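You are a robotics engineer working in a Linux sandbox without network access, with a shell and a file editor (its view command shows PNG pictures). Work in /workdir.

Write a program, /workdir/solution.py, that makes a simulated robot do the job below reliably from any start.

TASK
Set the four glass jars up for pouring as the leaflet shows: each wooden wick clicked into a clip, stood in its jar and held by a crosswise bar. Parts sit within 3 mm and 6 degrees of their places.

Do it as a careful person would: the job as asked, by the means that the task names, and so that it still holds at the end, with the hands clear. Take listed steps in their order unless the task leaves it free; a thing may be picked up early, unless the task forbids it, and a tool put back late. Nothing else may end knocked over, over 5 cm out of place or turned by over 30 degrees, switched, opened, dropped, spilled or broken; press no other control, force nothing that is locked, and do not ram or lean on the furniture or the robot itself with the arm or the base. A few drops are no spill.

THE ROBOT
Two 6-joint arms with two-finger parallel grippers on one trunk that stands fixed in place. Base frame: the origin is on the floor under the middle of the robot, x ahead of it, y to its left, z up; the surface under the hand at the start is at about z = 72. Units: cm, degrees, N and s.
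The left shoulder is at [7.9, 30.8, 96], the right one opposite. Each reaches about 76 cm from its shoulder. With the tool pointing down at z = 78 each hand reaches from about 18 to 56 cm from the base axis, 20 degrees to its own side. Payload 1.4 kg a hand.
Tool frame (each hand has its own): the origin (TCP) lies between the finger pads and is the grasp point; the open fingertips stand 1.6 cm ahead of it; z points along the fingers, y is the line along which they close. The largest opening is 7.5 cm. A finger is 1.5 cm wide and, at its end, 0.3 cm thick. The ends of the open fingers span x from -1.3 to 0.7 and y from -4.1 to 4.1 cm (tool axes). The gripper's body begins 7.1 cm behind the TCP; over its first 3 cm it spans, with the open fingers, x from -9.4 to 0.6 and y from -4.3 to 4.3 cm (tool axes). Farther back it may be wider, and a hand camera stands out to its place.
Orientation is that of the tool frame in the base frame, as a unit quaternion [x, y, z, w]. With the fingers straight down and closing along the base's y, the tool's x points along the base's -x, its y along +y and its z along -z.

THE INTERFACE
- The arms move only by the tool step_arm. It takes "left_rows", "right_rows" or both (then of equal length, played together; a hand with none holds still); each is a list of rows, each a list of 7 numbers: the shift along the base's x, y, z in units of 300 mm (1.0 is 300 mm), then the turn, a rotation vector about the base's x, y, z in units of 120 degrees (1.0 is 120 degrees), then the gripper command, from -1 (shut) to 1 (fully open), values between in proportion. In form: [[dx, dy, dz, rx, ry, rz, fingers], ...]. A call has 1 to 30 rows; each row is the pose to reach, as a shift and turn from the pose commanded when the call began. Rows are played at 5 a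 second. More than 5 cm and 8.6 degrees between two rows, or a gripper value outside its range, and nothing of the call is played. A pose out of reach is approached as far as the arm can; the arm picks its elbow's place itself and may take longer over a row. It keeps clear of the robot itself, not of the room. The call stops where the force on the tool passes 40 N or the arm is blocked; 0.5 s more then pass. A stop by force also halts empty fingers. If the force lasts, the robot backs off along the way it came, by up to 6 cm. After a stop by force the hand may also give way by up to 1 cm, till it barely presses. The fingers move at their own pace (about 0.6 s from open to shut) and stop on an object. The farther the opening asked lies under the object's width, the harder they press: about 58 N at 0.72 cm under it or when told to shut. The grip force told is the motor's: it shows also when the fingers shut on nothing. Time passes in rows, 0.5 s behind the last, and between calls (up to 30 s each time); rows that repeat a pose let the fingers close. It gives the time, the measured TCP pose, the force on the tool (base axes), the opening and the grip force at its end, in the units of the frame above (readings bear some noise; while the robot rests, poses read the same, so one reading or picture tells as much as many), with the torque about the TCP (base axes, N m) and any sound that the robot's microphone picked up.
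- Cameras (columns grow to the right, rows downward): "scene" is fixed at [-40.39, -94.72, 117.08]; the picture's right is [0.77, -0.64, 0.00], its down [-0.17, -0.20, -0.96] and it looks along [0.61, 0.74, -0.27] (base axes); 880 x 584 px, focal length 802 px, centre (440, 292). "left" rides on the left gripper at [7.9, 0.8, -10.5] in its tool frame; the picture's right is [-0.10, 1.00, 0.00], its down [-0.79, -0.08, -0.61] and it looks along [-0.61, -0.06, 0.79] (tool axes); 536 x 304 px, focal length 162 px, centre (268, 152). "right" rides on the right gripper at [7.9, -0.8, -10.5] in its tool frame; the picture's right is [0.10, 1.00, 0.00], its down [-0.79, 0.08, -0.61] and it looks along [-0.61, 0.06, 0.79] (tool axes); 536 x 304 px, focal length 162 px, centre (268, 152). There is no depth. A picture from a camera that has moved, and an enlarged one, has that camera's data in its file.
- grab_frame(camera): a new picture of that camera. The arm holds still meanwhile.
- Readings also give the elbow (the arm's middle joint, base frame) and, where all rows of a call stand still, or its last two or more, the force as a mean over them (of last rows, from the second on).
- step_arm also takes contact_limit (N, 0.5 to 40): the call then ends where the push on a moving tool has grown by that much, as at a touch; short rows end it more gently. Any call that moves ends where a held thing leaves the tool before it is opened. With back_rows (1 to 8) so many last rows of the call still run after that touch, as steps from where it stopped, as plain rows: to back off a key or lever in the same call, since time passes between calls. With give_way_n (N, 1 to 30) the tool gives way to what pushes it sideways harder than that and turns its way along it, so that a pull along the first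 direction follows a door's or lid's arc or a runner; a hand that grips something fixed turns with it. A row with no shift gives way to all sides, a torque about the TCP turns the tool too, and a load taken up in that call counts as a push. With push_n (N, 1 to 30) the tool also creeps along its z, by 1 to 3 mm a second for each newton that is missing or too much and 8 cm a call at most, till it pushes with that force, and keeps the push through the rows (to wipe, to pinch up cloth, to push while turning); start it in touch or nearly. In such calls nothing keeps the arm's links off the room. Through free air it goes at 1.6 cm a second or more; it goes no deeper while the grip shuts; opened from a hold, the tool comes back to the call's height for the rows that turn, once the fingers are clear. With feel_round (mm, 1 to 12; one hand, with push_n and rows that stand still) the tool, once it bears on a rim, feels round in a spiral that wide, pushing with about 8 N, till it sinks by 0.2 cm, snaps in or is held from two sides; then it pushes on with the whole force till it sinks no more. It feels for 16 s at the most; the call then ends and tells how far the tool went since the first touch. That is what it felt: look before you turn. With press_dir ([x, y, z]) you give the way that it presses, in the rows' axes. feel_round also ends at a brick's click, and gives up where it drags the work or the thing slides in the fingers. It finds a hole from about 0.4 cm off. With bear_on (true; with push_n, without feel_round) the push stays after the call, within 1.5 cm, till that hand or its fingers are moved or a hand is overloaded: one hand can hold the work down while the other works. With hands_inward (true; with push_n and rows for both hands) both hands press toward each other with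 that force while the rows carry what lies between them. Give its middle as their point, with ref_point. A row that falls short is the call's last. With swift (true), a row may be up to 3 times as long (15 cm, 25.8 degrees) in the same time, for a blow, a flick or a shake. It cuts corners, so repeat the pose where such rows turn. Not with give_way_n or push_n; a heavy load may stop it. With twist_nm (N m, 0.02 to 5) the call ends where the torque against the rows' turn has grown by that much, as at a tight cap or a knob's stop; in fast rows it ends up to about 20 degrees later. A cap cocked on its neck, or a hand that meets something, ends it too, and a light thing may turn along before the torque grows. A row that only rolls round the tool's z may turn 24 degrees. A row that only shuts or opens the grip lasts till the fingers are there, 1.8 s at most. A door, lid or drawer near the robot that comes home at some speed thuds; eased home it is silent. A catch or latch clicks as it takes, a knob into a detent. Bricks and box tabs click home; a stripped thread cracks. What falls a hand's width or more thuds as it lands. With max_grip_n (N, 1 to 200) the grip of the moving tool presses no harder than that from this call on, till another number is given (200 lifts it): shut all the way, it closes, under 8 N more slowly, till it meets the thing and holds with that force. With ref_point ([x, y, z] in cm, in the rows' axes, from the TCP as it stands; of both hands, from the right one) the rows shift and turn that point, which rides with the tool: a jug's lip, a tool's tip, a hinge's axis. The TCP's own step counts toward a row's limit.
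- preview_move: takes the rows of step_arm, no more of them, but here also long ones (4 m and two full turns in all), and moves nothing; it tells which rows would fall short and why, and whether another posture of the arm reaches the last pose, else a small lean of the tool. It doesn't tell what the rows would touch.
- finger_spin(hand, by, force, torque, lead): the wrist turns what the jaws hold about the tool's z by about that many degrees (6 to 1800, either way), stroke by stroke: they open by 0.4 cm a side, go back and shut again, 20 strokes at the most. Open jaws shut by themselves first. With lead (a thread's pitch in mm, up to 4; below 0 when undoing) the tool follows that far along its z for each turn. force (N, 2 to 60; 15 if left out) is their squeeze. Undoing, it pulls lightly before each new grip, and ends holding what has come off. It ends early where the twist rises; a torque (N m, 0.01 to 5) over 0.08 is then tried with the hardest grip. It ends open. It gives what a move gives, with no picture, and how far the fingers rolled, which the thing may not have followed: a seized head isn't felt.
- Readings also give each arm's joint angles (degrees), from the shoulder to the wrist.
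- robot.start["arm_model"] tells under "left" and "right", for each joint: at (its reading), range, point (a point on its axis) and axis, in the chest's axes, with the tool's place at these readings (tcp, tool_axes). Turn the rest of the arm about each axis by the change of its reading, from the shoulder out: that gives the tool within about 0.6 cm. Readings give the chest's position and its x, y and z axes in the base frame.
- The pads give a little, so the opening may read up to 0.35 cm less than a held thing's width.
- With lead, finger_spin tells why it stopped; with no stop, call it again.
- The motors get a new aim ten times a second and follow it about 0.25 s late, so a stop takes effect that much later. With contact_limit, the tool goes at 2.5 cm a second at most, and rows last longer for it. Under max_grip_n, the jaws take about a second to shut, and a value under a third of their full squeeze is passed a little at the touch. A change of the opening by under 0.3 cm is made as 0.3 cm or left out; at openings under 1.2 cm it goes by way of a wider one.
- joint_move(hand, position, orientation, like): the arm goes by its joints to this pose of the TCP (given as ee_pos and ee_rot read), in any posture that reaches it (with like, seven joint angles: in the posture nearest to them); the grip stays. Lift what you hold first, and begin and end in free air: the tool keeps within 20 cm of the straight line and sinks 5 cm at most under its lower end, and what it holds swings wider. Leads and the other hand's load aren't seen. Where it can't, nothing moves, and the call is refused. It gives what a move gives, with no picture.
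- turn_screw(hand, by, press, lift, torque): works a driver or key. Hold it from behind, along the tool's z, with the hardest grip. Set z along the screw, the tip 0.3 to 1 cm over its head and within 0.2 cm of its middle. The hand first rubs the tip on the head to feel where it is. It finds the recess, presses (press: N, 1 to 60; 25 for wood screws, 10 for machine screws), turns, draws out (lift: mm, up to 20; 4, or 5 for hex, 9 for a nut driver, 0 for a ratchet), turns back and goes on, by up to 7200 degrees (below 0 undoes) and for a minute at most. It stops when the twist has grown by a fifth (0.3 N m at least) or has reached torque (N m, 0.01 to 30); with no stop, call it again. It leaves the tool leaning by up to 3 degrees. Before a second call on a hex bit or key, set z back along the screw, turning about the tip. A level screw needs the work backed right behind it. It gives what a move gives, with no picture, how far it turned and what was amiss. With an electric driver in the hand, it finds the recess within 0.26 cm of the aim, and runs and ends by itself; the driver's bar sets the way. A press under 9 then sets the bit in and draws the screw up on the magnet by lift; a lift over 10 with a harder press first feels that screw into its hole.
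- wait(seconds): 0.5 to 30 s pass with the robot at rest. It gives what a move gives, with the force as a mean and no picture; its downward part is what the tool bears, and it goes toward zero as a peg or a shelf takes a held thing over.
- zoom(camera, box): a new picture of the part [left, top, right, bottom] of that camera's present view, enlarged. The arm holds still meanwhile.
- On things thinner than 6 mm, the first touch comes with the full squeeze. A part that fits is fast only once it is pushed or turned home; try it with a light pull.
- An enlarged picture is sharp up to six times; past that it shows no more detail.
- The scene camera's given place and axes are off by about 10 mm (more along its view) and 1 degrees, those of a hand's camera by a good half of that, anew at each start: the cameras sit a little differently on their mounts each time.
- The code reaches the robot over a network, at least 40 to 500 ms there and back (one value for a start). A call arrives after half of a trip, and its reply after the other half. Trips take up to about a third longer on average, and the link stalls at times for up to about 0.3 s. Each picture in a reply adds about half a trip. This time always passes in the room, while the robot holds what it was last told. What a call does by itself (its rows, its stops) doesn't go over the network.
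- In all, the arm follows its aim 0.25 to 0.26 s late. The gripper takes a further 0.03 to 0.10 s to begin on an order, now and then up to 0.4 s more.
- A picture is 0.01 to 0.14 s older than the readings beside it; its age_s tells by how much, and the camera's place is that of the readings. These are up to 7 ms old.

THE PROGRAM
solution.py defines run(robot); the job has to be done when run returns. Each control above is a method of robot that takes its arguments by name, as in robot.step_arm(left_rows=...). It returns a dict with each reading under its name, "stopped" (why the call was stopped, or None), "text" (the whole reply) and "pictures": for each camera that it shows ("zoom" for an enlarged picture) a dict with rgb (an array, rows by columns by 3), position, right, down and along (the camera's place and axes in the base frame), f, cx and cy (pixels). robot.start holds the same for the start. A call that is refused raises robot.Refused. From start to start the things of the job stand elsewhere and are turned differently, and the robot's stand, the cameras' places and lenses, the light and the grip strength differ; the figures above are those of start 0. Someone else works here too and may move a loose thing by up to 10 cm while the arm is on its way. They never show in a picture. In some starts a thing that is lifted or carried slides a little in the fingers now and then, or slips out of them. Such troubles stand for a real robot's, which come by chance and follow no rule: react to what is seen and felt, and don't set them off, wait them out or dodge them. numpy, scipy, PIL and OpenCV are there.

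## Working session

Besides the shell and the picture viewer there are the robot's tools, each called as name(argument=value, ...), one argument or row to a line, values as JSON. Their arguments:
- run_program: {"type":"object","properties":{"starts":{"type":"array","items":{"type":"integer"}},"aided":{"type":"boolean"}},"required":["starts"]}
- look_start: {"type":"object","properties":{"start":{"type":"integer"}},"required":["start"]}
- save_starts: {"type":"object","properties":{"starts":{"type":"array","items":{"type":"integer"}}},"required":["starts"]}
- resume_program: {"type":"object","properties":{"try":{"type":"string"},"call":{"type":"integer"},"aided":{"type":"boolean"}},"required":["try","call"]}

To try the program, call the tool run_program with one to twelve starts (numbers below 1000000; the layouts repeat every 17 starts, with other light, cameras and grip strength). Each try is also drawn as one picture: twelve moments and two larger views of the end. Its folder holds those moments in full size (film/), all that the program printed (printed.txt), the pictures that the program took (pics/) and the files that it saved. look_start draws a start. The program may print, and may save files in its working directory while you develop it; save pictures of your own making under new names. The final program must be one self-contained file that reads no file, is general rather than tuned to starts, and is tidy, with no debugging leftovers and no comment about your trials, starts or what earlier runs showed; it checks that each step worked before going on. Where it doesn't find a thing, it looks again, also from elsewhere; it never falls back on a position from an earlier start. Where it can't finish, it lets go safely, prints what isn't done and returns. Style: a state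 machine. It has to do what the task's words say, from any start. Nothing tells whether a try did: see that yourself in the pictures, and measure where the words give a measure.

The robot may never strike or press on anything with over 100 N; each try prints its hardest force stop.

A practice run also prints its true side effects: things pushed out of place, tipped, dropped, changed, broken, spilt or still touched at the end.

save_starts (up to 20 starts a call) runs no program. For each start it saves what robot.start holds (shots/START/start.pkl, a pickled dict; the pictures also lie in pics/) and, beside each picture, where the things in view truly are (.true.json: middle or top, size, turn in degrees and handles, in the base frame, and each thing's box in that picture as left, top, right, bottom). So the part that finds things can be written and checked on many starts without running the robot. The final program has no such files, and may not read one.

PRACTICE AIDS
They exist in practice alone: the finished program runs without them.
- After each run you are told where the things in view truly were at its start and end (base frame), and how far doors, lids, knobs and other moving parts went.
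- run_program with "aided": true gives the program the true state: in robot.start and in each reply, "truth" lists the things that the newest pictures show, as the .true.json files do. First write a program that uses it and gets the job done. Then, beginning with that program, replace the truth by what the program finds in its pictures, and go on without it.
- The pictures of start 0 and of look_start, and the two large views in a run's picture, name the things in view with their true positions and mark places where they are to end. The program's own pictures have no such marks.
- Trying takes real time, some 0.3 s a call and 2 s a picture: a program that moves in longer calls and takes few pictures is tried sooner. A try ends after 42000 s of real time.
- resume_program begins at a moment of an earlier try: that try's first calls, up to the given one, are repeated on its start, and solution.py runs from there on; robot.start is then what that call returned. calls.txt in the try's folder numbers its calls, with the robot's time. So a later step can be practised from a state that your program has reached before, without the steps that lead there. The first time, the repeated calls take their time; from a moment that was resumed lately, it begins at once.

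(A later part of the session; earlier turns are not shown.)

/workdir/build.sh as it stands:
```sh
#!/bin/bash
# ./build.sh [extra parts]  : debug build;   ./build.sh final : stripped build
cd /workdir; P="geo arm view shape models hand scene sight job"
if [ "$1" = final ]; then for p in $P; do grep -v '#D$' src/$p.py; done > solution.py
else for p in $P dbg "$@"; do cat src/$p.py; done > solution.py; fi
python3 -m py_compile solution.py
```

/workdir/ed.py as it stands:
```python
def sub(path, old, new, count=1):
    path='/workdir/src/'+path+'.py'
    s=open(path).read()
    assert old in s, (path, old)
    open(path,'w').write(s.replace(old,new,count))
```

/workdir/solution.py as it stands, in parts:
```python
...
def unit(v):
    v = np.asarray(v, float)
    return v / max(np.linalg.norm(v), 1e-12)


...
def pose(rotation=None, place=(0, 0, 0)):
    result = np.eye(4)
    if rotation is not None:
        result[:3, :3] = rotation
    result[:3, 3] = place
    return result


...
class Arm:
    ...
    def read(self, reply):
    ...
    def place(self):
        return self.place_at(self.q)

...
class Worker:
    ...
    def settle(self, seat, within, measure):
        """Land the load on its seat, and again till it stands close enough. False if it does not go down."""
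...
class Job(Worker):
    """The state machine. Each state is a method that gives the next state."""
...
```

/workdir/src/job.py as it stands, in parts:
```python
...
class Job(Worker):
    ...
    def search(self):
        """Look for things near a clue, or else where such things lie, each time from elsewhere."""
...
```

```bash
cd /workdir && n=$(grep -n "does not come down" runs/041_start110/dbg.txt | head -1 | cut -d: -f1); sed -n "$((n-32)),$((n+14))p" runs/041_start110/dbg.txt | cut -c1-220
```

```text
[103 c193]   trim [0.02 0.07] [-0.06  0.09] [-0.04  0.    0.03  0.23  0.01  0.06] -1.41
[103 c194]   flatten 0.72 0.61 [47.81 -9.67 73.05  0.75  0.51 16.86] [47.96 -9.63 72.8   0.21 -0.09 16.74]
[104 c194] find clip 0.72 167 [ 0.04  0.   -0.02  0.1  -0.03 -0.17] at [47.81 -9.67 73.05  0.75  0.51 16.86]
[104 c194] steer 0.14 [-0.13 -0.04]
[104 c196]   flatten 0.79 0.72 [47.69 -9.69 72.99  0.37  0.67 16.63] [47.81 -9.65 72.8   0.18  0.02 16.57]
[105 c196] find clip 0.79 137 [-0.12 -0.02 -0.06 -0.38  0.16 -0.23] at [47.69 -9.69 72.99  0.37  0.67 16.63]
[105 c196] slit [-0.08 -0.02  0.33]
[105 c196] slit grounded [ 0.   -0.02  0.2 ] seen -0.0
[105 c199] REPLY step_arm None ['heard: snap'] ["right joints allow a turn about the tool's z of", 'heard']
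[105 c199] pressed 16 snap [-4.1 -2.4 19.5] [-0.07  0.46 -0.16 -0.2  -0.19 -0.01]
[105 c202]   miss [0.04 0.39 0.07 0.09 0.13 0.16] [ 0. -1.  1.  1.  1.  1.] [-0.15 -0.07 -0.34] [-3.4 -2.2 -0.8]
[105 c203]   miss [ 0.    0.25 -0.59  0.18  0.09 -0.22] [-1. -1. -1.  1. -1. -1.] [0.19 0.05 0.08] [3.5 1.2 0.3]
[105 c203] == deliver 275.3
[106 c204] load clipped wick 0.67 250 [-0.12 -0.02  0.02  0.06  0.42 -0.02] in hand [-0.07  0.03 -0.49 -0.23  0.41 -0.12] width 0.02
[107 c205] clip on clipped wick 0.7 [ 0.01  0.   -0.01  0.21  0.43 -0.27]
[108 c206] load clipped wick 0.67 253 [-0.03 -0.01  0.04 -0.04  0.1   0.02] in hand [-0.06  0.03 -0.54 -0.23  0.52 -0.14] width 0.02
[108 c206] seating inf
[108 c206] relaying 0.32
[108 c206] == set_down 275.3
[108 c206] travel right [ 34.52  -2.15  82.97   9.79 -17.54  29.68] height 84.47 q [ 46.  29. 103.  30.  97.  13.]
[108 c207]   miss [ 0.09  0.01 -0.07  0.22  0.03  0.11] [ 1.  1.  1. -1.  1.  1.] [-0.07  0.01  0.02] [-2.7 -2.3 -1.9]
[109 c208] anchor right mat 0.65 196 [ 0.07  0.33  0.1  -0.53  0.53 -0.17] fix [-0.28 -0.14  0.35 -2.16 -1.    2.11]
[110 c209] load clipped wick 0.67 253 [0.   0.01 0.02 0.01 0.12 0.06] in hand [-0.07  0.04 -0.56 -0.32  0.61 -0.17] width 0.02
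[110 c210]   miss [-0.04  0.14 -0.26  0.32  0.04 -0.09] [-1.  1.  1. -1.  0. -1.] [ 0.03 -0.03 -0.  ] [ 0.5  2.4 -0.1]
[111 c211] anchor right mat 0.64 194 [-0.02 -0.02  0.19  0.06  0.38  0.07] fix [-0.21  0.18  0.45 -1.39 -0.94  2.28]
[111 c211] steer 0.54 [-0.37 -0.39]
[111 c212]   trim [-0.37 -0.39] [ 0. -1.] [-0.01 -0.06  0.01 -1.41  0.01  0.02] -1.21
[112 c213] anchor right mat 0.66 182 [-0.02 -0.01 -0.07 -0.05 -0.02  0.01] fix [-0.23  0.16  0.63 -1.16 -1.26  2.32]
[112 c213] steer 0.23 [0.17 0.16]
[113 c215] anchor right mat 0.66 183 [ 0.05 -0.    0.11  0.17 -0.04 -0.04] fix [-0.25  0.16  0.57 -1.14 -1.21  2.3 ]
[114 c216] load clipped wick 0.65 252 [ 0.01 -0.    0.02 -0.11  0.06  0.05] in hand [-0.08  0.03 -0.57 -0.27  0.72 -0.23] width 0.02
[114 c216] landed [ 0.45  0.44  0.66  0.61 -0.29  0.15] [-5.6 -5.3  8.2]
[114 c216] TROUBLE the clipped wick does not come down on the table
[114 c216] == recover 289.0
[114 c218]   miss [-0.01 -0.31  0.14 -0.18 -0.02 -0.07] [ 0. -1. -1.  1.  0.  0.] [0.04 0.03 0.16] [ 1.3  0.6 -0.5]
[115 c219] load clipped wick 0.64 249 [-0.01 -0.   -0.01 -0.04  0.16 -0.14] in hand [-0.07  0.04 -0.57 -0.26  0.88 -0.08] width 0.02
[115 c219] == resume 293.6
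[115 c219] == deliver 293.6
[116 c220] load clipped wick 0.66 252 [ 0.    0.   -0.01 -0.02  0.11  0.02] in hand [-0.07  0.04 -0.56 -0.3   0.98 -0.09] width 0.02
[117 c221] clip on clipped wick 0.66 [ 0.04  0.02 -0.09  0.13  0.36 -0.17]
[118 c222] load clipped wick 0.66 252 [ 0.    0.   -0.   -0.03  0.08  0.01] in hand [-0.08  0.04 -0.56 -0.32  1.06 -0.09] width 0.02
[118 c222] seating inf
[118 c222] relaying 0.32
[118 c222] == set_down 293.6
[118 c222] travel right [ 34.47   3.8   82.95  17.64 -10.62  59.73] height 84.45 q [ 50.  36.  94.  31.  88. -11.]
[118 c223]   miss [-0.11 -0.16  0.13 -0.06 -0.05 -0.13] [ 1.  1.  1. -1. -1. -1.] [ 0.05 -0.06  0.06] [ 0.7  0.8 -0.8]
[119 c224] anchor right jig 0.69 204 [-0.24  0.08 -0.48 -0.47 -1.19 -0.43] fix [-0.2   0.16  0.68 -1.28 -1.29  2.36]
```

```bash
cd /workdir && ls runs/041_start123 | grep -v '^d[0-9]' ; ls runs/041_start123/film | head -20; ls runs/041_start123/pics | head -5; tail -3 runs/041_start123/calls.txt | cut -c1-200
```

```text
calls.txt
dbg.txt
film
film.png
pics
printed.txt
solution.py
views.pkl
00_0s.png
01_42s.png
02_65s.png
03_100s.png
04_147s.png
05_211s.png
06_263s.png
07_367s.png
08_511s.png
09_667s.png
10_741s.png
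11_842s.png
000_left.json
000_left.png
000_right.json
000_right.png
000_scene.json
689 837.7 s zoom
690 838.1 s zoom
691 841.6 s step_arm
```

```bash
cd /workdir && cat > an_off.py <<'E'
import glob,re,sys,numpy as np
np.set_printoptions(precision=3,suppress=True,linewidth=200)
def arrs(l): return [np.array([float(x) for x in a.split()]) for a in re.findall(r'\[([^\[\]c]*)\]',l)]
R={}
for d in sorted(sum([glob.glob('runs/'+a+'*') for a in sys.argv[1:]],[])):
    st=None; g=None; first=False; hand=None; q=None
    for l in open(d+'/dbg.txt'):
        m=re.search(r'== (\w+)',l)
        if m:
            st=m[1]; first=st=='inspect'
            if st=='install': g=None
        if '] travel' in l: hand=l.split()[3]
        if st=='install' and '] grounded' in l: g=arrs(l)[0]
        if '] landed' in l: landed=arrs(l)[0]
        m=re.search(r'RESULT (jar|clipped wick|bar) (\d)',l)
        if m and st=='inspect' and first:
            first=False
            k=m[1] if m[1]!='clipped wick' or g is not None else 'under bar'
            o=arrs(l)[0]
            R.setdefault((k,hand),[]).append(np.r_[o,g if g is not None else (0,0),landed[2] if g is not None else 0])
for k,v in sorted(R.items()):
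    v=np.array(v); print(k,len(v),'mean',v.mean(0),'sd',v.std(0),'>0.22:',(np.hypot(v[:,0],v[:,1])>.22).sum())
    if k[0]=='clipped wick':
        D=v[:,:2]-v[:,3:5]; print('   after-before',D.mean(0),D.std(0),'corr with landed z',np.corrcoef(D[:,0],v[:,5])[0,1],np.polyfit(v[:,5],D[:,0],1))
E
python an_off.py 037 038 039 040 041; python an_off.py 041
```

```text
('clipped wick', 'left') 141 mean [0.048 0.008 0.02  0.009 0.    0.022] sd [0.065 0.058 0.065 0.047 0.043 0.031] >0.22: 4
   after-before [0.039 0.008] [0.042 0.032] corr with landed z -0.21079275490223984 [-0.287  0.045]
('clipped wick', 'right') 70 mean [0.064 0.003 0.    0.014 0.003 0.026] sd [0.057 0.05  0.    0.05  0.049 0.028] >0.22: 0
   after-before [0.05 0.  ] [0.028 0.017] corr with landed z -0.1717093809025417 [-0.168  0.054]
('jar', 'left') 196 mean [-0.027  0.012 -0.006  0.     0.     0.   ] sd [0.057 0.042 0.037 0.    0.    0.   ] >0.22: 0
('under bar', 'left') 162 mean [0.008 0.017 0.012 0.    0.    0.   ] sd [0.097 0.06  0.054 0.    0.    0.   ] >0.22: 8
('under bar', 'right') 48 mean [ 0.014 -0.017  0.002  0.     0.     0.   ] sd [0.098 0.08  0.013 0.    0.    0.   ] >0.22: 4
('clipped wick', 'left') 26 mean [0.08  0.011 0.    0.022 0.005 0.024] sd [0.057 0.05  0.    0.043 0.042 0.029] >0.22: 1
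   after-before [0.058 0.006] [0.024 0.019] corr with landed z 0.08919775921139804 [0.074 0.056]
('clipped wick', 'right') 15 mean [ 0.059  0.003  0.    -0.001 -0.002  0.019] sd [0.053 0.041 0.    0.046 0.034 0.03 ] >0.22: 0
   after-before [0.06  0.005] [0.018 0.015] corr with landed z 0.3143920455412241 [0.19  0.056]
('jar', 'left') 40 mean [-0.034  0.02  -0.005  0.     0.     0.   ] sd [0.054 0.044 0.043 0.    0.    0.   ] >0.22: 0
('under bar', 'left') 32 mean [0.054 0.018 0.    0.    0.    0.   ] sd [0.047 0.052 0.    0.    0.    0.   ] >0.22: 1
('under bar', 'right') 8 mean [0.068 0.011 0.    0.    0.    0.   ] sd [0.044 0.045 0.    0.    0.    0.   ] >0.22: 0
```

```bash
cd /workdir && cat > /tmp/e.py <<'E'
from ed import sub
sub('job','''            down = self.settle(seat, 0.11, measure)
''','''            nearer = 0.05 * unit(hand.place[:3, 0] * (1, 1, 0))  # edge-on, a held wick seems that much too near
            down = self.settle(pose(None, nearer) @ seat, 0.11, measure)
''')
E
python /tmp/e.py && cp -r src old/src_ctx14a && ./build.sh final && awk 'length>120' solution.py; grep -n "note(\|show(\|#D\|DBG\|Spy\|open(\|truth" solution.py; python -m pyflakes solution.py 2>&1 | head; wc solution.py; sed -n 1,60p solution.py; grep -n "#" solution.py
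```

```text
python3.13: No module named pyflakes
  2192  13312 108545 solution.py
import math
from collections import Counter
from contextlib import suppress
from dataclasses import dataclass, field, replace
from functools import lru_cache

import cv2
import numpy as np
from scipy import linalg, ndimage
from scipy.spatial import ConvexHull
from scipy.spatial.transform import Rotation

X, Y, Z = np.eye(3)


def unit(v):
    v = np.asarray(v, float)
    return v / max(np.linalg.norm(v), 1e-12)


def rot(vector):
    """Rotation matrix of a rotation vector (radians)."""
    return cv2.Rodrigues(np.asarray(vector, float))[0]


def rot_vector(matrix):
    return Rotation.from_matrix(matrix).as_rotvec()


def turn(axis, degrees):
    return rot(np.asarray(axis, float) * math.radians(degrees))


def pose(rotation=None, place=(0, 0, 0)):
    result = np.eye(4)
    if rotation is not None:
        result[:3, :3] = rotation
    result[:3, 3] = place
    return result


def shift(x, y, z):
    return pose(None, (x, y, z))


def inverse(t):
    return pose(t[:3, :3].T, -t[:3, :3].T @ t[:3, 3])


def apply(t, points):
    return np.asarray(points, float) @ t[:3, :3].T + t[:3, 3]


def gap(a, b):
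    """Shift (cm) and turn (radians) from pose a to pose b, in the outer axes."""
    return np.r_[b[:3, 3] - a[:3, 3], rot_vector(b[:3, :3] @ a[:3, :3].T)]


def moved(t, step):
    return pose(rot(step[3:]) @ t[:3, :3], t[:3, 3] + step[:3])
854:    tool: np.ndarray            # the tool's pose in the thing's frame
858:    release: np.ndarray = field(default_factory=lambda: np.eye(4))  # its pose over the ground as it is let go
859:    rest: np.ndarray = field(default_factory=lambda: np.eye(4))     # and as it then comes to rest
910:    bulk: tuple                 # half length, half width, rounding and height
911:    spread: tuple               # how far a pose that was seen before may be off
912:    step: float = 360           # how finely its turn is searched
913:    turns: tuple = (0, 180)     # turns about its z that leave it the same
916:    hover: float = 0.0          # how far over the grip the fingers are clear of it
917:    lift: float = 2.5           # how far it is raised over what it stood on
918:    seat: float = 0.0           # height of its place over a pocket's floor
919:    entry: float = 0.0          # how far over that place it first meets something
920:    slants: list = field(default_factory=list)  # poses over the ground when it leans on an edge
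921:    falls: list = field(default_factory=list)   # poses over the ground when it has fallen over
1070:    pocket: int = None                          # the pocket at which it has been put
1071:    done: bool = False                          # it was seen to sit there as it should
1072:    tried: list = field(default_factory=list)   # the grasps with which something went wrong
1115:        self.stands = []    # where jars stood on the tray
1116:        self.blocked = []   # spots at which nothing could be set down
1117:        self.voids = []     # points at which a close look did not bear a thing out
1365:    GOOD, FAINT = 0.52, 0.46    # the least scores of a fit: in the open, and of a clipped wick behind glass
1616:        self.origin = None  # the pose of the tool at which its load can be put back
1617:        self.clue = None    # a point near which something has gone missing
1618:        self.drift = None   # how far the wick strays sideways on its way into a clip
1837:    PATIENCE = 16   # so many rounds are given to one step
1845:        self.posts = {}     # for each pocket, the hand that last worked there and its pose over the jig
2093:            nearer = 0.05 * unit(hand.place[:3, 0] * (1, 1, 0))  # edge-on, a held wick seems that much too near
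```

```bash
cd /workdir && cat > /tmp/e.py <<'E'
p='/workdir/src/geo.py'; s=open(p).read()
doc='''"""Sets four candle jars up for pouring: jars into the jig, wicks clicked into clips and stood in them, bars on top.

From the bottom up: poses and the arms' kinematics; fitting of edge models to pictures; the models of the things;
the hands; the scene and the planner; and last the state machine, Job. Lengths are in cm, poses are 4 x 4 matrices.
"""
'''
if not s.startswith('"""'): open(p,'w').write(doc+s)
E
python /tmp/e.py && ./build.sh && head -8 solution.py && python - <<'E'
import ast,re
s=''.join(l for p in "geo arm view shape models hand scene sight job".split() for l in open(f'/workdir/src/{p}.py') if not l.rstrip().endswith('#D'))
t=ast.parse(s)
names=[n.name for n in ast.walk(t) if isinstance(n,(ast.FunctionDef,ast.ClassDef))]
print([n for n in set(names) if len(re.findall(r'\b'+n+r'\b',s))<2])
for f in ast.walk(t):
    if isinstance(f,ast.FunctionDef):
        st={n.id for n in ast.walk(f) if isinstance(n,ast.Name) and isinstance(n.ctx,ast.Store)}|{a.arg for a in f.args.args}
        ld={n.id for n in ast.walk(f) if isinstance(n,ast.Name) and isinstance(n.ctx,ast.Load)}
        if st-ld-{'_','self'}: print(f.name,st-ld-{'_','self'})
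for n in ('linalg','ndimage','ConvexHull','replace','lru_cache','Counter','suppress'): print(n,len(re.findall(r'(?<![.\w])'+n+r'\b',s)))
E
```

```text
"""Sets four candle jars up for pouring: jars into the jig, wicks clicked into clips and stood in them, bars on top.

From the bottom up: poses and the arms' kinematics; fitting of edge models to pictures; the models of the things;
the hands; the scene and the planner; and last the state machine, Job. Lengths are in cm, poses are 4 x 4 matrices.
"""
import math
from collections import Counter
from contextlib import suppress
[]
learn {'row'}
choose {'cost'}
linalg 2
ndimage 2
ConvexHull 2
replace 2
lru_cache 2
Counter 3
suppress 4
```

run_program(
  starts=[128,129,130,131,132,133,134,135,136,137,138,139],
)

```text
start 128: the program ran to its end; ended at 1101 s after 732 calls; force stops 0; side effects: none; picture: runs/042_start128/film.png
truly, at the start (base frame, cm): pouring jig middle [39.9, 16.9, 73.4], turned -98.0 degrees; glass jar middle [36.9, 53.6, 75.8], turned -90.0 degrees; wick clip middle [43.0, -6.4, 73.4], turned 0.0 degrees; centring bar middle [34.7, -6.4, 73.6], turned 0.0 degrees; glass jar middle [36.9, 44.4, 75.8], turned -90.0 degrees; wick clip middle [44.2, -12.9, 73.4], turned -48.0 degrees; centring bar middle [31.0, -12.5, 73.2], turned 4.0 degrees; glass jar middle [46.1, 44.4, 75.8], turned -90.0 degrees; wick clip middle [43.0, -17.2, 73.4], turned 0.0 degrees; centring bar middle [34.7, -17.2, 73.6], turned 0.0 degrees; glass jar middle [46.1, 53.6, 75.8], turned -90.0 degrees; wick clip middle [36.6, -28.6, 72.6], turned -12.0 degrees; centring bar middle [28.1, -26.4, 72.8], turned -84.0 degrees; wooden wick middle [49.0, -6.3, 77.5], turned 0.0 degrees; wooden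 wick middle [49.0, -11.9, 77.5], turned 0.0 degrees; wooden wick middle [49.0, -17.1, 77.5], turned 0.0 degrees
truly, at the end (base frame, cm): pouring jig middle [39.9, 16.9, 73.4], turned -98.0 degrees; glass jar middle [40.5, 20.9, 76.4], turned -98.0 degrees; wick clip middle [40.5, 20.9, 74.1], turned -8.0 degrees; centring bar middle [41.7, 29.1, 79.9], turned -8.0 degrees; glass jar middle [39.3, 12.8, 76.4], turned -138.0 degrees; wick clip middle [41.7, 29.1, 74.1], turned -8.0 degrees; centring bar middle [40.5, 20.9, 79.9], turned -7.0 degrees; glass jar middle [38.1, 4.7, 76.4], turned -118.0 degrees; wick clip middle [39.3, 12.8, 74.1], turned -8.0 degrees; centring bar middle [39.3, 12.8, 79.9], turned -8.0 degrees; glass jar middle [41.6, 29.0, 76.4], turned -98.0 degrees; wick clip middle [38.1, 4.7, 74.2], turned -8.0 degrees; centring bar middle [38.1, 4.6, 79.9], turned -8.0 degrees; wooden wick middle [41.7, 29.1, 78.4], turned -9.0 degrees; wooden wick middle [40.5, 20.9, 78.4], turned -9.0 degrees; wooden wick middle [39.3, 12.8, 78.4], turned -8.0 degrees
all four jars are set up

start 129: the program ran to its end; ended at 1020 s after 735 calls; force stops 0; side effects: none; picture: runs/042_start129/film.png
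truly, at the start (base frame, cm): pouring jig middle [47.1, 8.1, 73.4], turned -89.0 degrees; glass jar middle [41.9, 43.6, 75.8], turned -90.0 degrees; wick clip middle [48.0, -16.4, 73.4], turned 0.0 degrees; centring bar middle [33.6, -13.0, 72.9], turned -118.0 degrees; glass jar middle [41.9, 34.4, 75.8], turned -90.0 degrees; wick clip middle [48.0, -21.8, 73.4], turned 0.0 degrees; centring bar middle [39.7, -21.8, 73.6], turned 0.0 degrees; glass jar middle [51.1, 34.4, 75.8], turned -90.0 degrees; wick clip middle [50.4, -28.2, 73.4], turned 146.0 degrees; centring bar middle [39.7, -27.2, 73.6], turned 0.0 degrees; glass jar middle [51.1, 43.6, 75.8], turned -90.0 degrees; wick clip middle [49.0, -36.6, 73.1], turned 82.0 degrees; centring bar middle [38.9, -37.9, 73.2], turned -165.0 degrees; wooden wick middle [54.0, -16.3, 77.5], turned 0.0 degrees; wooden wick middle [54.0, -21.9, 77.5], turned 0.0 degrees; wooden wick middle [54.0, -27.1, 77.5], turned 0.0 degrees
truly, at the end (base frame, cm): pouring jig middle [47.1, 8.1, 73.4], turned -89.0 degrees; glass jar middle [47.0, 20.4, 76.4], turned -70.0 degrees; wick clip middle [47.0, 20.4, 74.1], turned 0.0 degrees; centring bar middle [47.0, 20.5, 79.9], turned 1.0 degrees; glass jar middle [47.2, 4.0, 76.4], turned -109.0 degrees; wick clip middle [47.1, 12.2, 74.2], turned 0.0 degrees; centring bar middle [47.0, 12.1, 79.9], turned -180.0 degrees; glass jar middle [47.3, -4.3, 76.4], turned -129.0 degrees; wick clip middle [47.3, 4.1, 74.1], turned -179.0 degrees; centring bar middle [47.3, -4.2, 79.9], turned 1.0 degrees; glass jar middle [47.1, 12.2, 76.4], turned -149.0 degrees; wick clip middle [47.4, -4.2, 74.1], turned -179.0 degrees; centring bar middle [47.2, 4.1, 79.9], turned -179.0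 degrees; wooden wick middle [47.0, 20.4, 78.4], turned 0.0 degrees; wooden wick middle [47.1, 12.2, 78.4], turned 0.0 degrees; wooden wick middle [47.3, 4.1, 78.4], turned 1.0 degrees
all four jars are set up

start 130: the program ran to its end; ended at 820 s after 644 calls; force stops 0; side effects: none; picture: runs/042_start130/film.png
truly, at the start (base frame, cm): pouring jig middle [41.3, 17.0, 73.4], turned -83.0 degrees; glass jar middle [36.9, 53.6, 75.8], turned -90.0 degrees; wick clip middle [42.9, -5.3, 73.4], turned 51.0 degrees; centring bar middle [32.9, -6.5, 73.6], turned 1.0 degrees; glass jar middle [36.9, 44.4, 75.8], turned -90.0 degrees; wick clip middle [41.3, -11.7, 73.4], turned 1.0 degrees; centring bar middle [33.0, -11.9, 73.6], turned 1.0 degrees; glass jar middle [46.1, 44.4, 75.8], turned -90.0 degrees; wick clip middle [41.4, -17.1, 73.4], turned 1.0 degrees; centring bar middle [33.1, -17.3, 73.6], turned 1.0 degrees; glass jar middle [46.1, 53.6, 75.8], turned -90.0 degrees; wick clip middle [41.7, -20.6, 73.4], turned 87.0 degrees; centring bar middle [33.4, -26.8, 73.2], turned -162.0 degrees; wooden wick middle [47.2, -6.0, 77.5], turned 1.0 degrees; wooden wick middle [47.3, -11.6, 77.5], turned 1.0 degrees; wooden wick middle [47.4, -16.8, 77.5], turned 1.0 degrees
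truly, at the end (base frame, cm): pouring jig middle [41.3, 17.0, 73.4], turned -83.0 degrees; glass jar middle [40.8, 21.1, 76.4], turned -143.0 degrees; wick clip middle [39.8, 29.2, 74.1], turned 7.0 degrees; centring bar middle [40.8, 21.1, 79.9], turned 7.0 degrees; glass jar middle [41.8, 12.9, 76.4], turned -123.0 degrees; wick clip middle [40.8, 21.1, 74.1], turned 7.0 degrees; centring bar middle [39.8, 29.1, 79.9], turned 7.0 degrees; glass jar middle [42.8, 4.8, 76.4], turned -123.0 degrees; wick clip middle [43.0, 4.9, 74.1], turned 8.0 degrees; centring bar middle [41.9, 13.0, 79.9], turned 8.0 degrees; glass jar middle [39.8, 29.2, 76.4], turned -143.0 degrees; wick clip middle [42.0, 13.0, 74.1], turned 7.0 degrees; centring bar middle [42.9, 4.9, 79.9], turned -174.0 degrees; wooden wick middle [39.8, 29.2, 78.4], turned 7.0 degrees; wooden wick middle [40.8, 21.1, 78.4], turned 7.0 degrees; wooden wick middle [42.0, 13.0, 78.4], turned 7.0 degrees
all four jars are set up

start 131: the program ran to its end; ended at 817 s after 698 calls; force stops 0; side effects: none; picture: runs/042_start131/film.png
truly, at the start (base frame, cm): pouring jig middle [40.2, 26.2, 73.4], turned 74.0 degrees; glass jar middle [36.9, 63.6, 75.8], turned -90.0 degrees; wick clip middle [43.0, 3.6, 73.4], turned 0.0 degrees; centring bar middle [27.9, 5.8, 72.8], turned 86.0 degrees; glass jar middle [36.9, 54.4, 75.8], turned -90.0 degrees; wick clip middle [43.0, -1.8, 73.4], turned 0.0 degrees; centring bar middle [34.7, -1.8, 73.6], turned 0.0 degrees; glass jar middle [46.1, 54.4, 75.8], turned -90.0 degrees; wick clip middle [45.4, -5.1, 73.4], turned 95.0 degrees; centring bar middle [34.7, -7.2, 73.6], turned 0.0 degrees; glass jar middle [46.1, 63.6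, 75.8], turned -90.0 degrees; wick clip middle [46.3, -19.5, 72.6], turned -172.0 degrees; centring bar middle [39.3, -14.3, 73.2], turned -108.0 degrees; wooden wick middle [49.0, 3.7, 77.5], turned 0.0 degrees; wooden wick middle [49.0, -1.9, 77.5], turned 0.0 degrees; wooden wick middle [49.0, -7.1, 77.5], turned 0.0 degrees
truly, at the end (base frame, cm): pouring jig middle [40.2, 26.2, 73.4], turned 74.0 degrees; glass jar middle [41.3, 30.2, 76.4], turned -166.0 degrees; wick clip middle [43.6, 38.0, 74.2], turned -17.0 degrees; centring bar middle [39.0, 22.2, 79.9], turned 164.0 degrees; glass jar middle [36.8, 14.4, 76.4], turned 175.0 degrees; wick clip middle [41.3, 30.1, 74.1], turned -16.0 degrees; centring bar middle [43.4, 38.0, 79.9], turned -16.0 degrees; glass jar middle [39.0, 22.2, 76.4], turned -105.0 degrees; wick clip middle [39.2, 22.2, 74.1], turned 164.0 degrees; centring bar middle [41.2, 30.1, 79.9], turned -16.0 degrees; glass jar middle [43.5, 38.1, 76.4], turned -85.0 degrees; wick clip middle [36.8, 14.4, 74.1], turned -16.0 degrees; centring bar middle [36.9, 14.3, 79.9], turned -15.0 degrees; wooden wick middle [43.6, 38.0, 78.4], turned -17.0 degrees; wooden wick middle [41.3, 30.1, 78.4], turned -16.0 degrees; wooden wick middle [39.2, 22.2, 78.4], turned -16.0 degrees
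all four jars are set up

start 132: the program ran to its end; ended at 1152 s after 968 calls; force stops 0; side effects: none; picture: runs/042_start132/film.png
truly, at the start (base frame, cm): pouring jig middle [49.6, 7.6, 73.4], turned -104.0 degrees; glass jar middle [46.9, 43.6, 75.8], turned -90.0 degrees; wick clip middle [51.6, -16.6, 73.4], turned 0.0 degrees; centring bar middle [43.3, -16.6, 73.6], turned 0.0 degrees; glass jar middle [46.9, 34.4, 75.8], turned -90.0 degrees; wick clip middle [51.6, -22.0, 73.4], turned 0.0 degrees; centring bar middle [43.3, -22.0, 73.6], turned 0.0 degrees; glass jar middle [56.1, 34.4, 75.8], turned -90.0 degrees; wick clip middle [51.6, -27.4, 73.4], turned 0.0 degrees; centring bar middle [43.3, -27.4, 73.6], turned 0.0 degrees; glass jar middle [56.1, 43.6, 75.8], turned -90.0 degrees; wick clip middle [51.6, -32.8, 73.4], turned 0.0 degrees; centring bar middle [46.9, -34.3, 73.2], turned -76.0 degrees; wooden wick middle [57.6, -16.5, 77.5], turned 0.0 degrees; wooden wick middle [57.6, -22.1, 77.5], turned 0.0 degrees; wooden wick middle [57.6, -27.3, 77.5], turned 0.0 degrees
truly, at the end (base frame, cm): pouring jig middle [49.6, 7.6, 73.4], turned -104.0 degrees; glass jar middle [50.6, 11.6, 76.4], turned -145.0 degrees; wick clip middle [52.8, 19.6, 74.1], turned -15.0 degrees; centring bar middle [52.6, 19.6, 79.9], turned 165.0 degrees; glass jar middle [46.5, -4.2, 76.4], turned -85.0 degrees; wick clip middle [50.6, 11.6, 74.1], turned -15.0 degrees; centring bar middle [50.5, 11.5, 79.9], turned -15.0 degrees; glass jar middle [48.6, 3.6, 76.4], turned -105.0 degrees; wick clip middle [48.7, 3.7, 74.1], turned -14.0 degrees; centring bar middle [48.6, 3.6, 79.9], turned -14.0 degrees; glass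 jar middle [52.7, 19.6, 76.4], turned -125.0 degrees; wick clip middle [46.6, -4.2, 74.1], turned -14.0 degrees; centring bar middle [46.6, -4.3, 79.9], turned -14.0 degrees; wooden wick middle [52.8, 19.6, 78.4], turned -15.0 degrees; wooden wick middle [50.6, 11.6, 78.4], turned -15.0 degrees; wooden wick middle [48.7, 3.7, 78.4], turned -14.0 degrees
the clipped wick does not sit right
the bar does not sit right
all four jars are set up

start 133: the program ran to its end; ended at 1083 s after 700 calls; force stops 0; side effects: none; picture: runs/042_start133/film.png
truly, at the start (base frame, cm): pouring jig middle [48.7, 9.4, 73.4], turned -97.0 degrees; glass jar middle [46.9, 43.6, 75.8], turned -90.0 degrees; wick clip middle [52.8, -14.3, 73.4], turned 28.0 degrees; centring bar middle [40.9, -16.6, 73.2], turned -177.0 degrees; glass jar middle [46.9, 34.4, 75.8], turned -90.0 degrees; wick clip middle [51.7, -23.0, 73.4], turned 106.0 degrees; centring bar middle [44.7, -21.8, 73.6], turned 0.0 degrees; glass jar middle [56.1, 34.4, 75.8], turned -90.0 degrees; wick clip middle [53.0, -27.2, 73.4], turned 0.0 degrees; centring bar middle [44.7, -27.2, 73.6], turned 0.0 degrees; glass jar middle [56.1, 43.6, 75.8], turned -90.0 degrees; wick clip middle [45.7, -38.1, 72.6], turned 153.0 degrees; centring bar middle [42.9, -33.2, 73.6], turned 0.0 degrees; wooden wick middle [59.0, -16.3, 77.5], turned 0.0 degrees; wooden wick middle [59.0, -21.9, 77.5], turned 0.0 degrees; wooden wick middle [59.0, -27.1, 77.5], turned 0.0 degrees
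truly, at the end (base frame, cm): pouring jig middle [48.7, 9.4, 73.4], turned -97.0 degrees; glass jar middle [49.2, 13.5, 76.4], turned -137.0 degrees; wick clip middle [50.1, 21.6, 74.1], turned -8.0 degrees; centring bar middle [49.2, 13.5, 79.9], turned -7.0 degrees; glass jar middle [47.2, -2.8, 76.4], turned -157.0 degrees; wick clip middle [48.3, 5.4, 74.1], turned 174.0 degrees; centring bar middle [50.2, 21.6, 79.9], turned 173.0 degrees; glass jar middle [48.2, 5.3, 76.4], turned -157.0 degrees; wick clip middle [49.2, 13.5, 74.1], turned -8.0 degrees; centring bar middle [48.2, 5.3, 79.9], turned -7.0 degrees; glass jar middle [50.2, 21.6, 76.4], turned -117.0 degrees; wick clip middle [47.4, -2.8, 74.1], turned 171.0 degrees; centring bar middle [47.2, -2.8, 79.9], turned -7.0 degrees; wooden wick middle [50.1, 21.6, 78.4], turned -8.0 degrees; wooden wick middle [49.2, 13.5, 78.4], turned -7.0 degrees; wooden wick middle [48.3, 5.4, 78.4], turned -6.0 degrees
a bar is not where it was
all four jars are set up

start 134: the program ran to its end; ended at 1157 s after 837 calls; force stops 0; side effects: none; picture: runs/042_start134/film.png
truly, at the start (base frame, cm): pouring jig middle [51.6, 19.2, 73.4], turned -92.0 degrees; glass jar middle [46.9, 53.6, 75.8], turned -90.0 degrees; wick clip middle [49.2, -5.2, 73.4], turned -14.0 degrees; centring bar middle [40.7, -6.7, 73.2], turned 5.0 degrees; glass jar middle [46.9, 44.4, 75.8], turned -90.0 degrees; wick clip middle [55.5, -11.0, 73.4], turned 49.0 degrees; centring bar middle [44.7, -11.8, 73.6], turned 0.0 degrees; glass jar middle [56.1, 44.4, 75.8], turned -90.0 degrees; wick clip middle [51.0, -17.3, 73.4], turned -167.0 degrees; centring bar middle [44.7, -17.2, 73.6],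 turned 0.0 degrees; glass jar middle [56.1, 53.6, 75.8], turned -90.0 degrees; wick clip middle [47.3, -29.5, 72.6], turned 118.0 degrees; centring bar middle [40.0, -26.0, 73.2], turned -83.0 degrees; wooden wick middle [59.0, -6.3, 77.5], turned 0.0 degrees; wooden wick middle [59.0, -11.9, 77.5], turned 0.0 degrees; wooden wick middle [59.0, -17.1, 77.5], turned 0.0 degrees
truly, at the end (base frame, cm): pouring jig middle [51.6, 19.2, 73.4], turned -92.0 degrees; glass jar middle [51.7, 23.3, 76.4], turned -92.0 degrees; wick clip middle [52.1, 31.4, 74.1], turned -3.0 degrees; centring bar middle [51.1, 6.8, 79.9], turned -1.0 degrees; glass jar middle [51.1, 6.9, 76.4], turned -112.0 degrees; wick clip middle [51.7, 23.3, 74.1], turned -2.0 degrees; centring bar middle [52.0, 31.5, 79.9], turned -3.0 degrees; glass jar middle [51.3, 15.0, 76.4], turned -112.0 degrees; wick clip middle [51.4, 15.1, 74.1], turned 178.0 degrees; centring bar middle [51.7, 23.3, 79.9], turned 179.0 degrees; glass jar middle [52.1, 31.5, 76.4], turned -112.0 degrees; wick clip middle [51.1, 6.9, 74.1], turned 178.0 degrees; centring bar middle [51.4, 15.1, 79.9], turned -3.0 degrees; wooden wick middle [51.1, 6.9, 78.4], turned -2.0 degrees; wooden wick middle [51.4, 15.1, 78.4], turned -2.0 degrees; wooden wick middle [52.1, 31.4, 78.4], turned -3.0 degrees
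all four jars are set up

start 135: the program ran to its end; ended at 1144 s after 763 calls; force stops 0; side effects: none; picture: runs/042_start135/film.png
truly, at the start (base frame, cm): pouring jig middle [49.3, 21.3, 73.4], turned -100.0 degrees; glass jar middle [46.9, 58.6, 75.8], turned -90.0 degrees; wick clip middle [50.3, -1.7, 73.4], turned -41.0 degrees; centring bar middle [43.5, -0.8, 73.6], turned 1.0 degrees; glass jar middle [46.9, 49.4, 75.8], turned -90.0 degrees; wick clip middle [53.0, -6.8, 73.4], turned 0.0 degrees; centring bar middle [44.7, -6.8, 73.6], turned 0.0 degrees; glass jar middle [56.1, 49.4, 75.8], turned -90.0 degrees; wick clip middle [53.0, -12.2, 73.4], turned 0.0 degrees; centring bar middle [44.7, -12.2, 73.6], turned 0.0 degrees; glass jar middle [56.1, 58.6, 75.8], turned -90.0 degrees; wick clip middle [48.1, -17.6, 73.4], turned -58.0 degrees; centring bar middle [42.5, -22.4, 73.2], turned 104.0 degrees; wooden wick middle [59.0, -1.3, 77.5], turned 0.0 degrees; wooden wick middle [59.0, -6.9, 77.5], turned 0.0 degrees; wooden wick middle [59.0, -12.1, 77.5], turned 0.0 degrees
truly, at the end (base frame, cm): pouring jig middle [49.3, 21.3, 73.4], turned -100.0 degrees; glass jar middle [50.0, 25.4, 76.4], turned 179.0 degrees; wick clip middle [47.2, 9.1, 74.1], turned -10.0 degrees; centring bar middle [51.5, 33.5, 79.9], turned -11.0 degrees; glass jar middle [47.1, 9.2, 76.4], turned -120.0 degrees; wick clip middle [51.5, 33.5, 74.1], turned -10.0 degrees; centring bar middle [50.0, 25.5, 79.9], turned -9.0 degrees; glass jar middle [48.5, 17.2, 76.4], turned -100.0 degrees; wick clip middle [50.0, 25.5, 74.1], turned -9.0 degrees; centring bar middle [48.5, 17.3, 79.9], turned -11.0 degrees; glass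 jar middle [51.4, 33.5, 76.4], turned -119.0 degrees; wick clip middle [48.5, 17.3, 74.1], turned -10.0 degrees; centring bar middle [47.1, 9.2, 79.9], turned 170.0 degrees; wooden wick middle [47.2, 9.1, 78.4], turned -10.0 degrees; wooden wick middle [48.5, 17.3, 78.4], turned -10.0 degrees; wooden wick middle [50.0, 25.5, 78.4], turned -9.0 degrees
all four jars are set up

start 136: the program ran to its end; ended at 941 s after 785 calls; force stops 0; side effects: none; picture: runs/042_start136/film.png
truly, at the start (base frame, cm): pouring jig middle [44.3, 13.1, 73.4], turned -95.0 degrees; glass jar middle [36.9, 48.6, 75.8], turned -90.0 degrees; wick clip middle [43.0, -11.4, 73.4], turned 0.0 degrees; centring bar middle [27.7, -6.7, 72.8], turned 89.0 degrees; glass jar middle [36.9, 39.4, 75.8], turned -90.0 degrees; wick clip middle [43.0, -16.8, 73.4], turned 0.0 degrees; centring bar middle [34.7, -16.8, 73.6], turned 0.0 degrees; glass jar middle [46.1, 39.4, 75.8], turned -90.0 degrees; wick clip middle [43.0, -22.2, 73.4], turned 0.0 degrees; centring bar middle [34.7, -22.2, 73.6], turned 0.0 degrees; glass jar middle [46.1, 48.6, 75.8], turned -90.0 degrees; wick clip middle [43.0, -27.6, 73.4], turned 0.0 degrees; centring bar middle [35.4, -29.8, 73.6], turned 36.0 degrees; wooden wick middle [49.0, -16.9, 77.5], turned 0.0 degrees; wooden wick middle [49.0, -22.1, 77.5], turned 0.0 degrees; wooden wick middle [49.0, -27.7, 77.5], turned 0.0 degrees
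truly, at the end (base frame, cm): pouring jig middle [44.3, 13.1, 73.4], turned -95.0 degrees; glass jar middle [45.3, 25.4, 76.4], turned -175.0 degrees; wick clip middle [45.4, 25.4, 74.1], turned -6.0 degrees; centring bar middle [45.4, 25.4, 79.9], turned 174.0 degrees; glass jar middle [44.0, 9.0, 76.4], turned 145.0 degrees; wick clip middle [44.6, 17.2, 74.1], turned -4.0 degrees; centring bar middle [44.6, 17.1, 79.9], turned -6.0 degrees; glass jar middle [43.2, 0.9, 76.4], turned -155.0 degrees; wick clip middle [44.0, 9.0, 74.1], turned -8.0 degrees; centring bar middle [43.9, 9.0, 79.9], turned -5.0 degrees; glass jar middle [44.7, 17.2, 76.4], turned -135.0 degrees; wick clip middle [43.1, -27.6, 73.4], turned -2.0 degrees; centring bar middle [35.4, -29.8, 73.6], turned 36.0 degrees; wooden wick middle [45.4, 25.4, 78.4], turned -5.0 degrees; wooden wick middle [44.6, 17.2, 78.4], turned -4.0 degrees; wooden wick middle [44.0, 9.0, 78.4], turned -8.0 degrees
the wick is not seen in the hand
the wick is not seen in the hand
the wick is not seen in the hand
not done: clipped wick at pocket 4, bar at pocket 4

start 137: the program ran to its end; ended at 836 s after 699 calls; force stops 0; side effects: none; picture: runs/042_start137/film.png
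truly, at the start (base frame, cm): pouring jig middle [48.8, 9.6, 73.4], turned -88.0 degrees; glass jar middle [46.9, 43.6, 75.8], turned -90.0 degrees; wick clip middle [52.6, -15.4, 73.4], turned -56.0 degrees; centring bar middle [40.7, -14.3, 73.2], turned 105.0 degrees; glass jar middle [46.9, 34.4, 75.8], turned -90.0 degrees; wick clip middle [48.6, -22.3, 73.4], turned -8.0 degrees; centring bar middle [39.6, -21.8, 73.2], turned -13.0 degrees; glass jar middle [54.6, 35.1, 75.8], turned -157.0 degrees; wick clip middle [53.9, -26.1, 73.4], turned -73.0 degrees; centring bar middle [44.7, -27.2, 73.6], turned 0.0 degrees; glass jar middle [56.1, 43.6, 75.8], turned -90.0 degrees; wick clip middle [58.7, -37.3, 72.6], turned -147.0 degrees; centring bar middle [42.3, -37.4, 73.1], turned 177.0 degrees; wooden wick middle [59.0, -16.3, 77.5], turned 0.0 degrees; wooden wick middle [59.0, -21.9, 77.5], turned 0.0 degrees; wooden wick middle [59.0, -27.1, 77.5], turned 0.0 degrees
truly, at the end (base frame, cm): pouring jig middle [48.8, 9.6, 73.4], turned -88.0 degrees; glass jar middle [48.7, 13.6, 76.4], turned -88.0 degrees; wick clip middle [48.7, 13.6, 74.1], turned 1.0 degrees; centring bar middle [48.3, 21.9, 79.9], turned -178.0 degrees; glass jar middle [49.2, -2.7, 76.4], turned -168.0 degrees; wick clip middle [48.4, 21.9, 74.1], turned 3.0 degrees; centring bar middle [48.9, 5.5, 79.9], turned 3.0 degrees; glass jar middle [48.9, 5.5, 76.4], turned 145.0 degrees; wick clip middle [49.0, 5.5, 74.1], turned 2.0 degrees; centring bar middle [48.6, 13.6, 79.9], turned -178.0 degrees; glass jar middle [48.4, 21.9, 76.4], turned -108.0 degrees; centring bar middle [49.2, -2.7, 79.9], turned -178.0 degrees; wooden wick middle [48.4, 21.9, 78.4], turned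 3.0 degrees; wooden wick middle [48.7, 13.6, 78.4], turned 1.0 degrees; wooden wick middle [49.0, 5.5, 78.4], turned 2.0 degrees; wooden wick middle [49.2, -2.6, 78.4], turned 2.0 degrees
all four jars are set up

start 138: the program ran to its end; ended at 945 s after 760 calls; force stops 0; side effects: none; picture: runs/042_start138/film.png
truly, at the start (base frame, cm): pouring jig middle [44.2, 8.1, 73.4], turned 99.0 degrees; glass jar middle [41.9, 43.6, 75.8], turned -90.0 degrees; wick clip middle [47.1, -15.6, 73.4], turned -1.0 degrees; centring bar middle [38.8, -15.4, 73.6], turned -1.0 degrees; glass jar middle [41.9, 34.4, 75.8], turned -90.0 degrees; wick clip middle [47.0, -21.0, 73.4], turned -1.0 degrees; centring bar middle [38.7, -20.8, 73.6], turned -1.0 degrees; glass jar middle [49.4, 35.4, 75.8], turned 14.0 degrees; wick clip middle [46.9, -26.4, 73.4], turned -1.0 degrees; centring bar middle [38.6, -26.2, 73.6], turned -1.0 degrees; glass jar middle [51.1, 43.6, 75.8], turned -90.0 degrees; centring bar middle [38.5, -31.6, 73.6], turned -1.0 degrees; wooden wick middle [53.1, -15.6, 77.5], turned -1.0 degrees; wooden wick middle [53.0, -21.2, 77.5], turned -1.0 degrees; wooden wick middle [52.9, -26.4, 77.5], turned -1.0 degrees; jar tray middle [46.5, 39.0, 72.6], turned -90.0 degrees
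truly, at the end (base frame, cm): pouring jig middle [44.2, 8.1, 73.4], turned 99.0 degrees; glass jar middle [43.6, 12.1, 76.4], turned -120.0 degrees; wick clip middle [42.2, 20.2, 74.1], turned 9.0 degrees; centring bar middle [42.1, 20.3, 79.9], turned 11.0 degrees; glass jar middle [44.9, 4.1, 76.4], turned -100.0 degrees; wick clip middle [43.6, 12.2, 74.1], turned 10.0 degrees; centring bar middle [43.5, 12.2, 79.9], turned -171.0 degrees; glass jar middle [46.2, -4.1, 76.4], turned -37.0 degrees; wick clip middle [44.9, 4.1, 74.1], turned 11.0 degrees; centring bar middle [44.8, 4.0, 79.9], turned 10.0 degrees; glass jar middle [42.2, 20.2, 76.4], turned 179.0 degrees; wick clip middle [46.3, -4.0, 74.1], turned 9.0 degrees; centring bar middle [46.2, -4.0, 79.9], turned 10.0 degrees; wooden wick middle [42.2, 20.2, 78.4], turned 9.0 degrees; wooden wick middle [43.6, 12.2, 78.4], turned 10.0 degrees; wooden wick middle [44.9, 4.1, 78.4], turned 11.0 degrees
all four jars are set up

start 139: the program ran to its end; ended at 1315 s after 855 calls; force stops 0; side effects: none; picture: runs/042_start139/film.png
truly, at the start (base frame, cm): pouring jig middle [36.9, 12.2, 73.4], turned -91.0 degrees; glass jar middle [31.9, 48.6, 75.8], turned -90.0 degrees; wick clip middle [40.1, -12.9, 73.4], turned -111.0 degrees; centring bar middle [29.7, -11.4, 73.6], turned 0.0 degrees; glass jar middle [31.9, 39.4, 75.8], turned -90.0 degrees; wick clip middle [38.0, -16.8, 73.4], turned 0.0 degrees; centring bar middle [29.7, -16.8, 73.6], turned 0.0 degrees; glass jar middle [40.9, 40.6, 75.8], turned -78.0 degrees; wick clip middle [39.8, -24.5, 73.4], turned 72.0 degrees; centring bar middle [29.7, -22.2, 73.6], turned 0.0 degrees; glass jar middle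 [41.1, 48.6, 75.8], turned -90.0 degrees; wick clip middle [36.1, -32.6, 72.6], turned 124.0 degrees; centring bar middle [26.8, -29.2, 73.2], turned -15.0 degrees; wooden wick middle [44.0, -11.3, 77.5], turned 0.0 degrees; wooden wick middle [44.0, -16.9, 77.5], turned 0.0 degrees; wooden wick middle [44.0, -22.1, 77.5], turned 0.0 degrees
truly, at the end (base frame, cm): pouring jig middle [36.9, 12.2, 73.4], turned -91.0 degrees; glass jar middle [36.9, 16.3, 76.4], turned 128.0 degrees; wick clip middle [37.1, 24.5, 74.1], turned 179.0 degrees; centring bar middle [36.9, 16.4, 79.9], turned -1.0 degrees; glass jar middle [37.1, 24.4, 76.4], turned -112.0 degrees; wick clip middle [37.0, 16.3, 74.1], turned -1.0 degrees; centring bar middle [37.1, 24.6, 79.9], turned 179.0 degrees; glass jar middle [36.6, 0.0, 76.4], turned -180.0 degrees; wick clip middle [36.7, 8.1, 74.1], turned -2.0 degrees; centring bar middle [36.7, 8.1, 79.9], turned 179.0 degrees; glass jar middle [36.7, 8.0, 76.4], turned 167.0 degrees; wick clip middle [36.6, 0.0, 74.1], turned 179.0 degrees; centring bar middle [36.6, -0.1, 79.9], turned 179.0 degrees; wooden wick middle [37.1, 24.5, 78.4], turned -1.0 degrees; wooden wick middle [37.0, 16.3, 78.4], turned -1.0 degrees; wooden wick middle [36.7, 8.1, 78.4], turned -2.0 degrees
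the bar does not sit right
all four jars are set up
```

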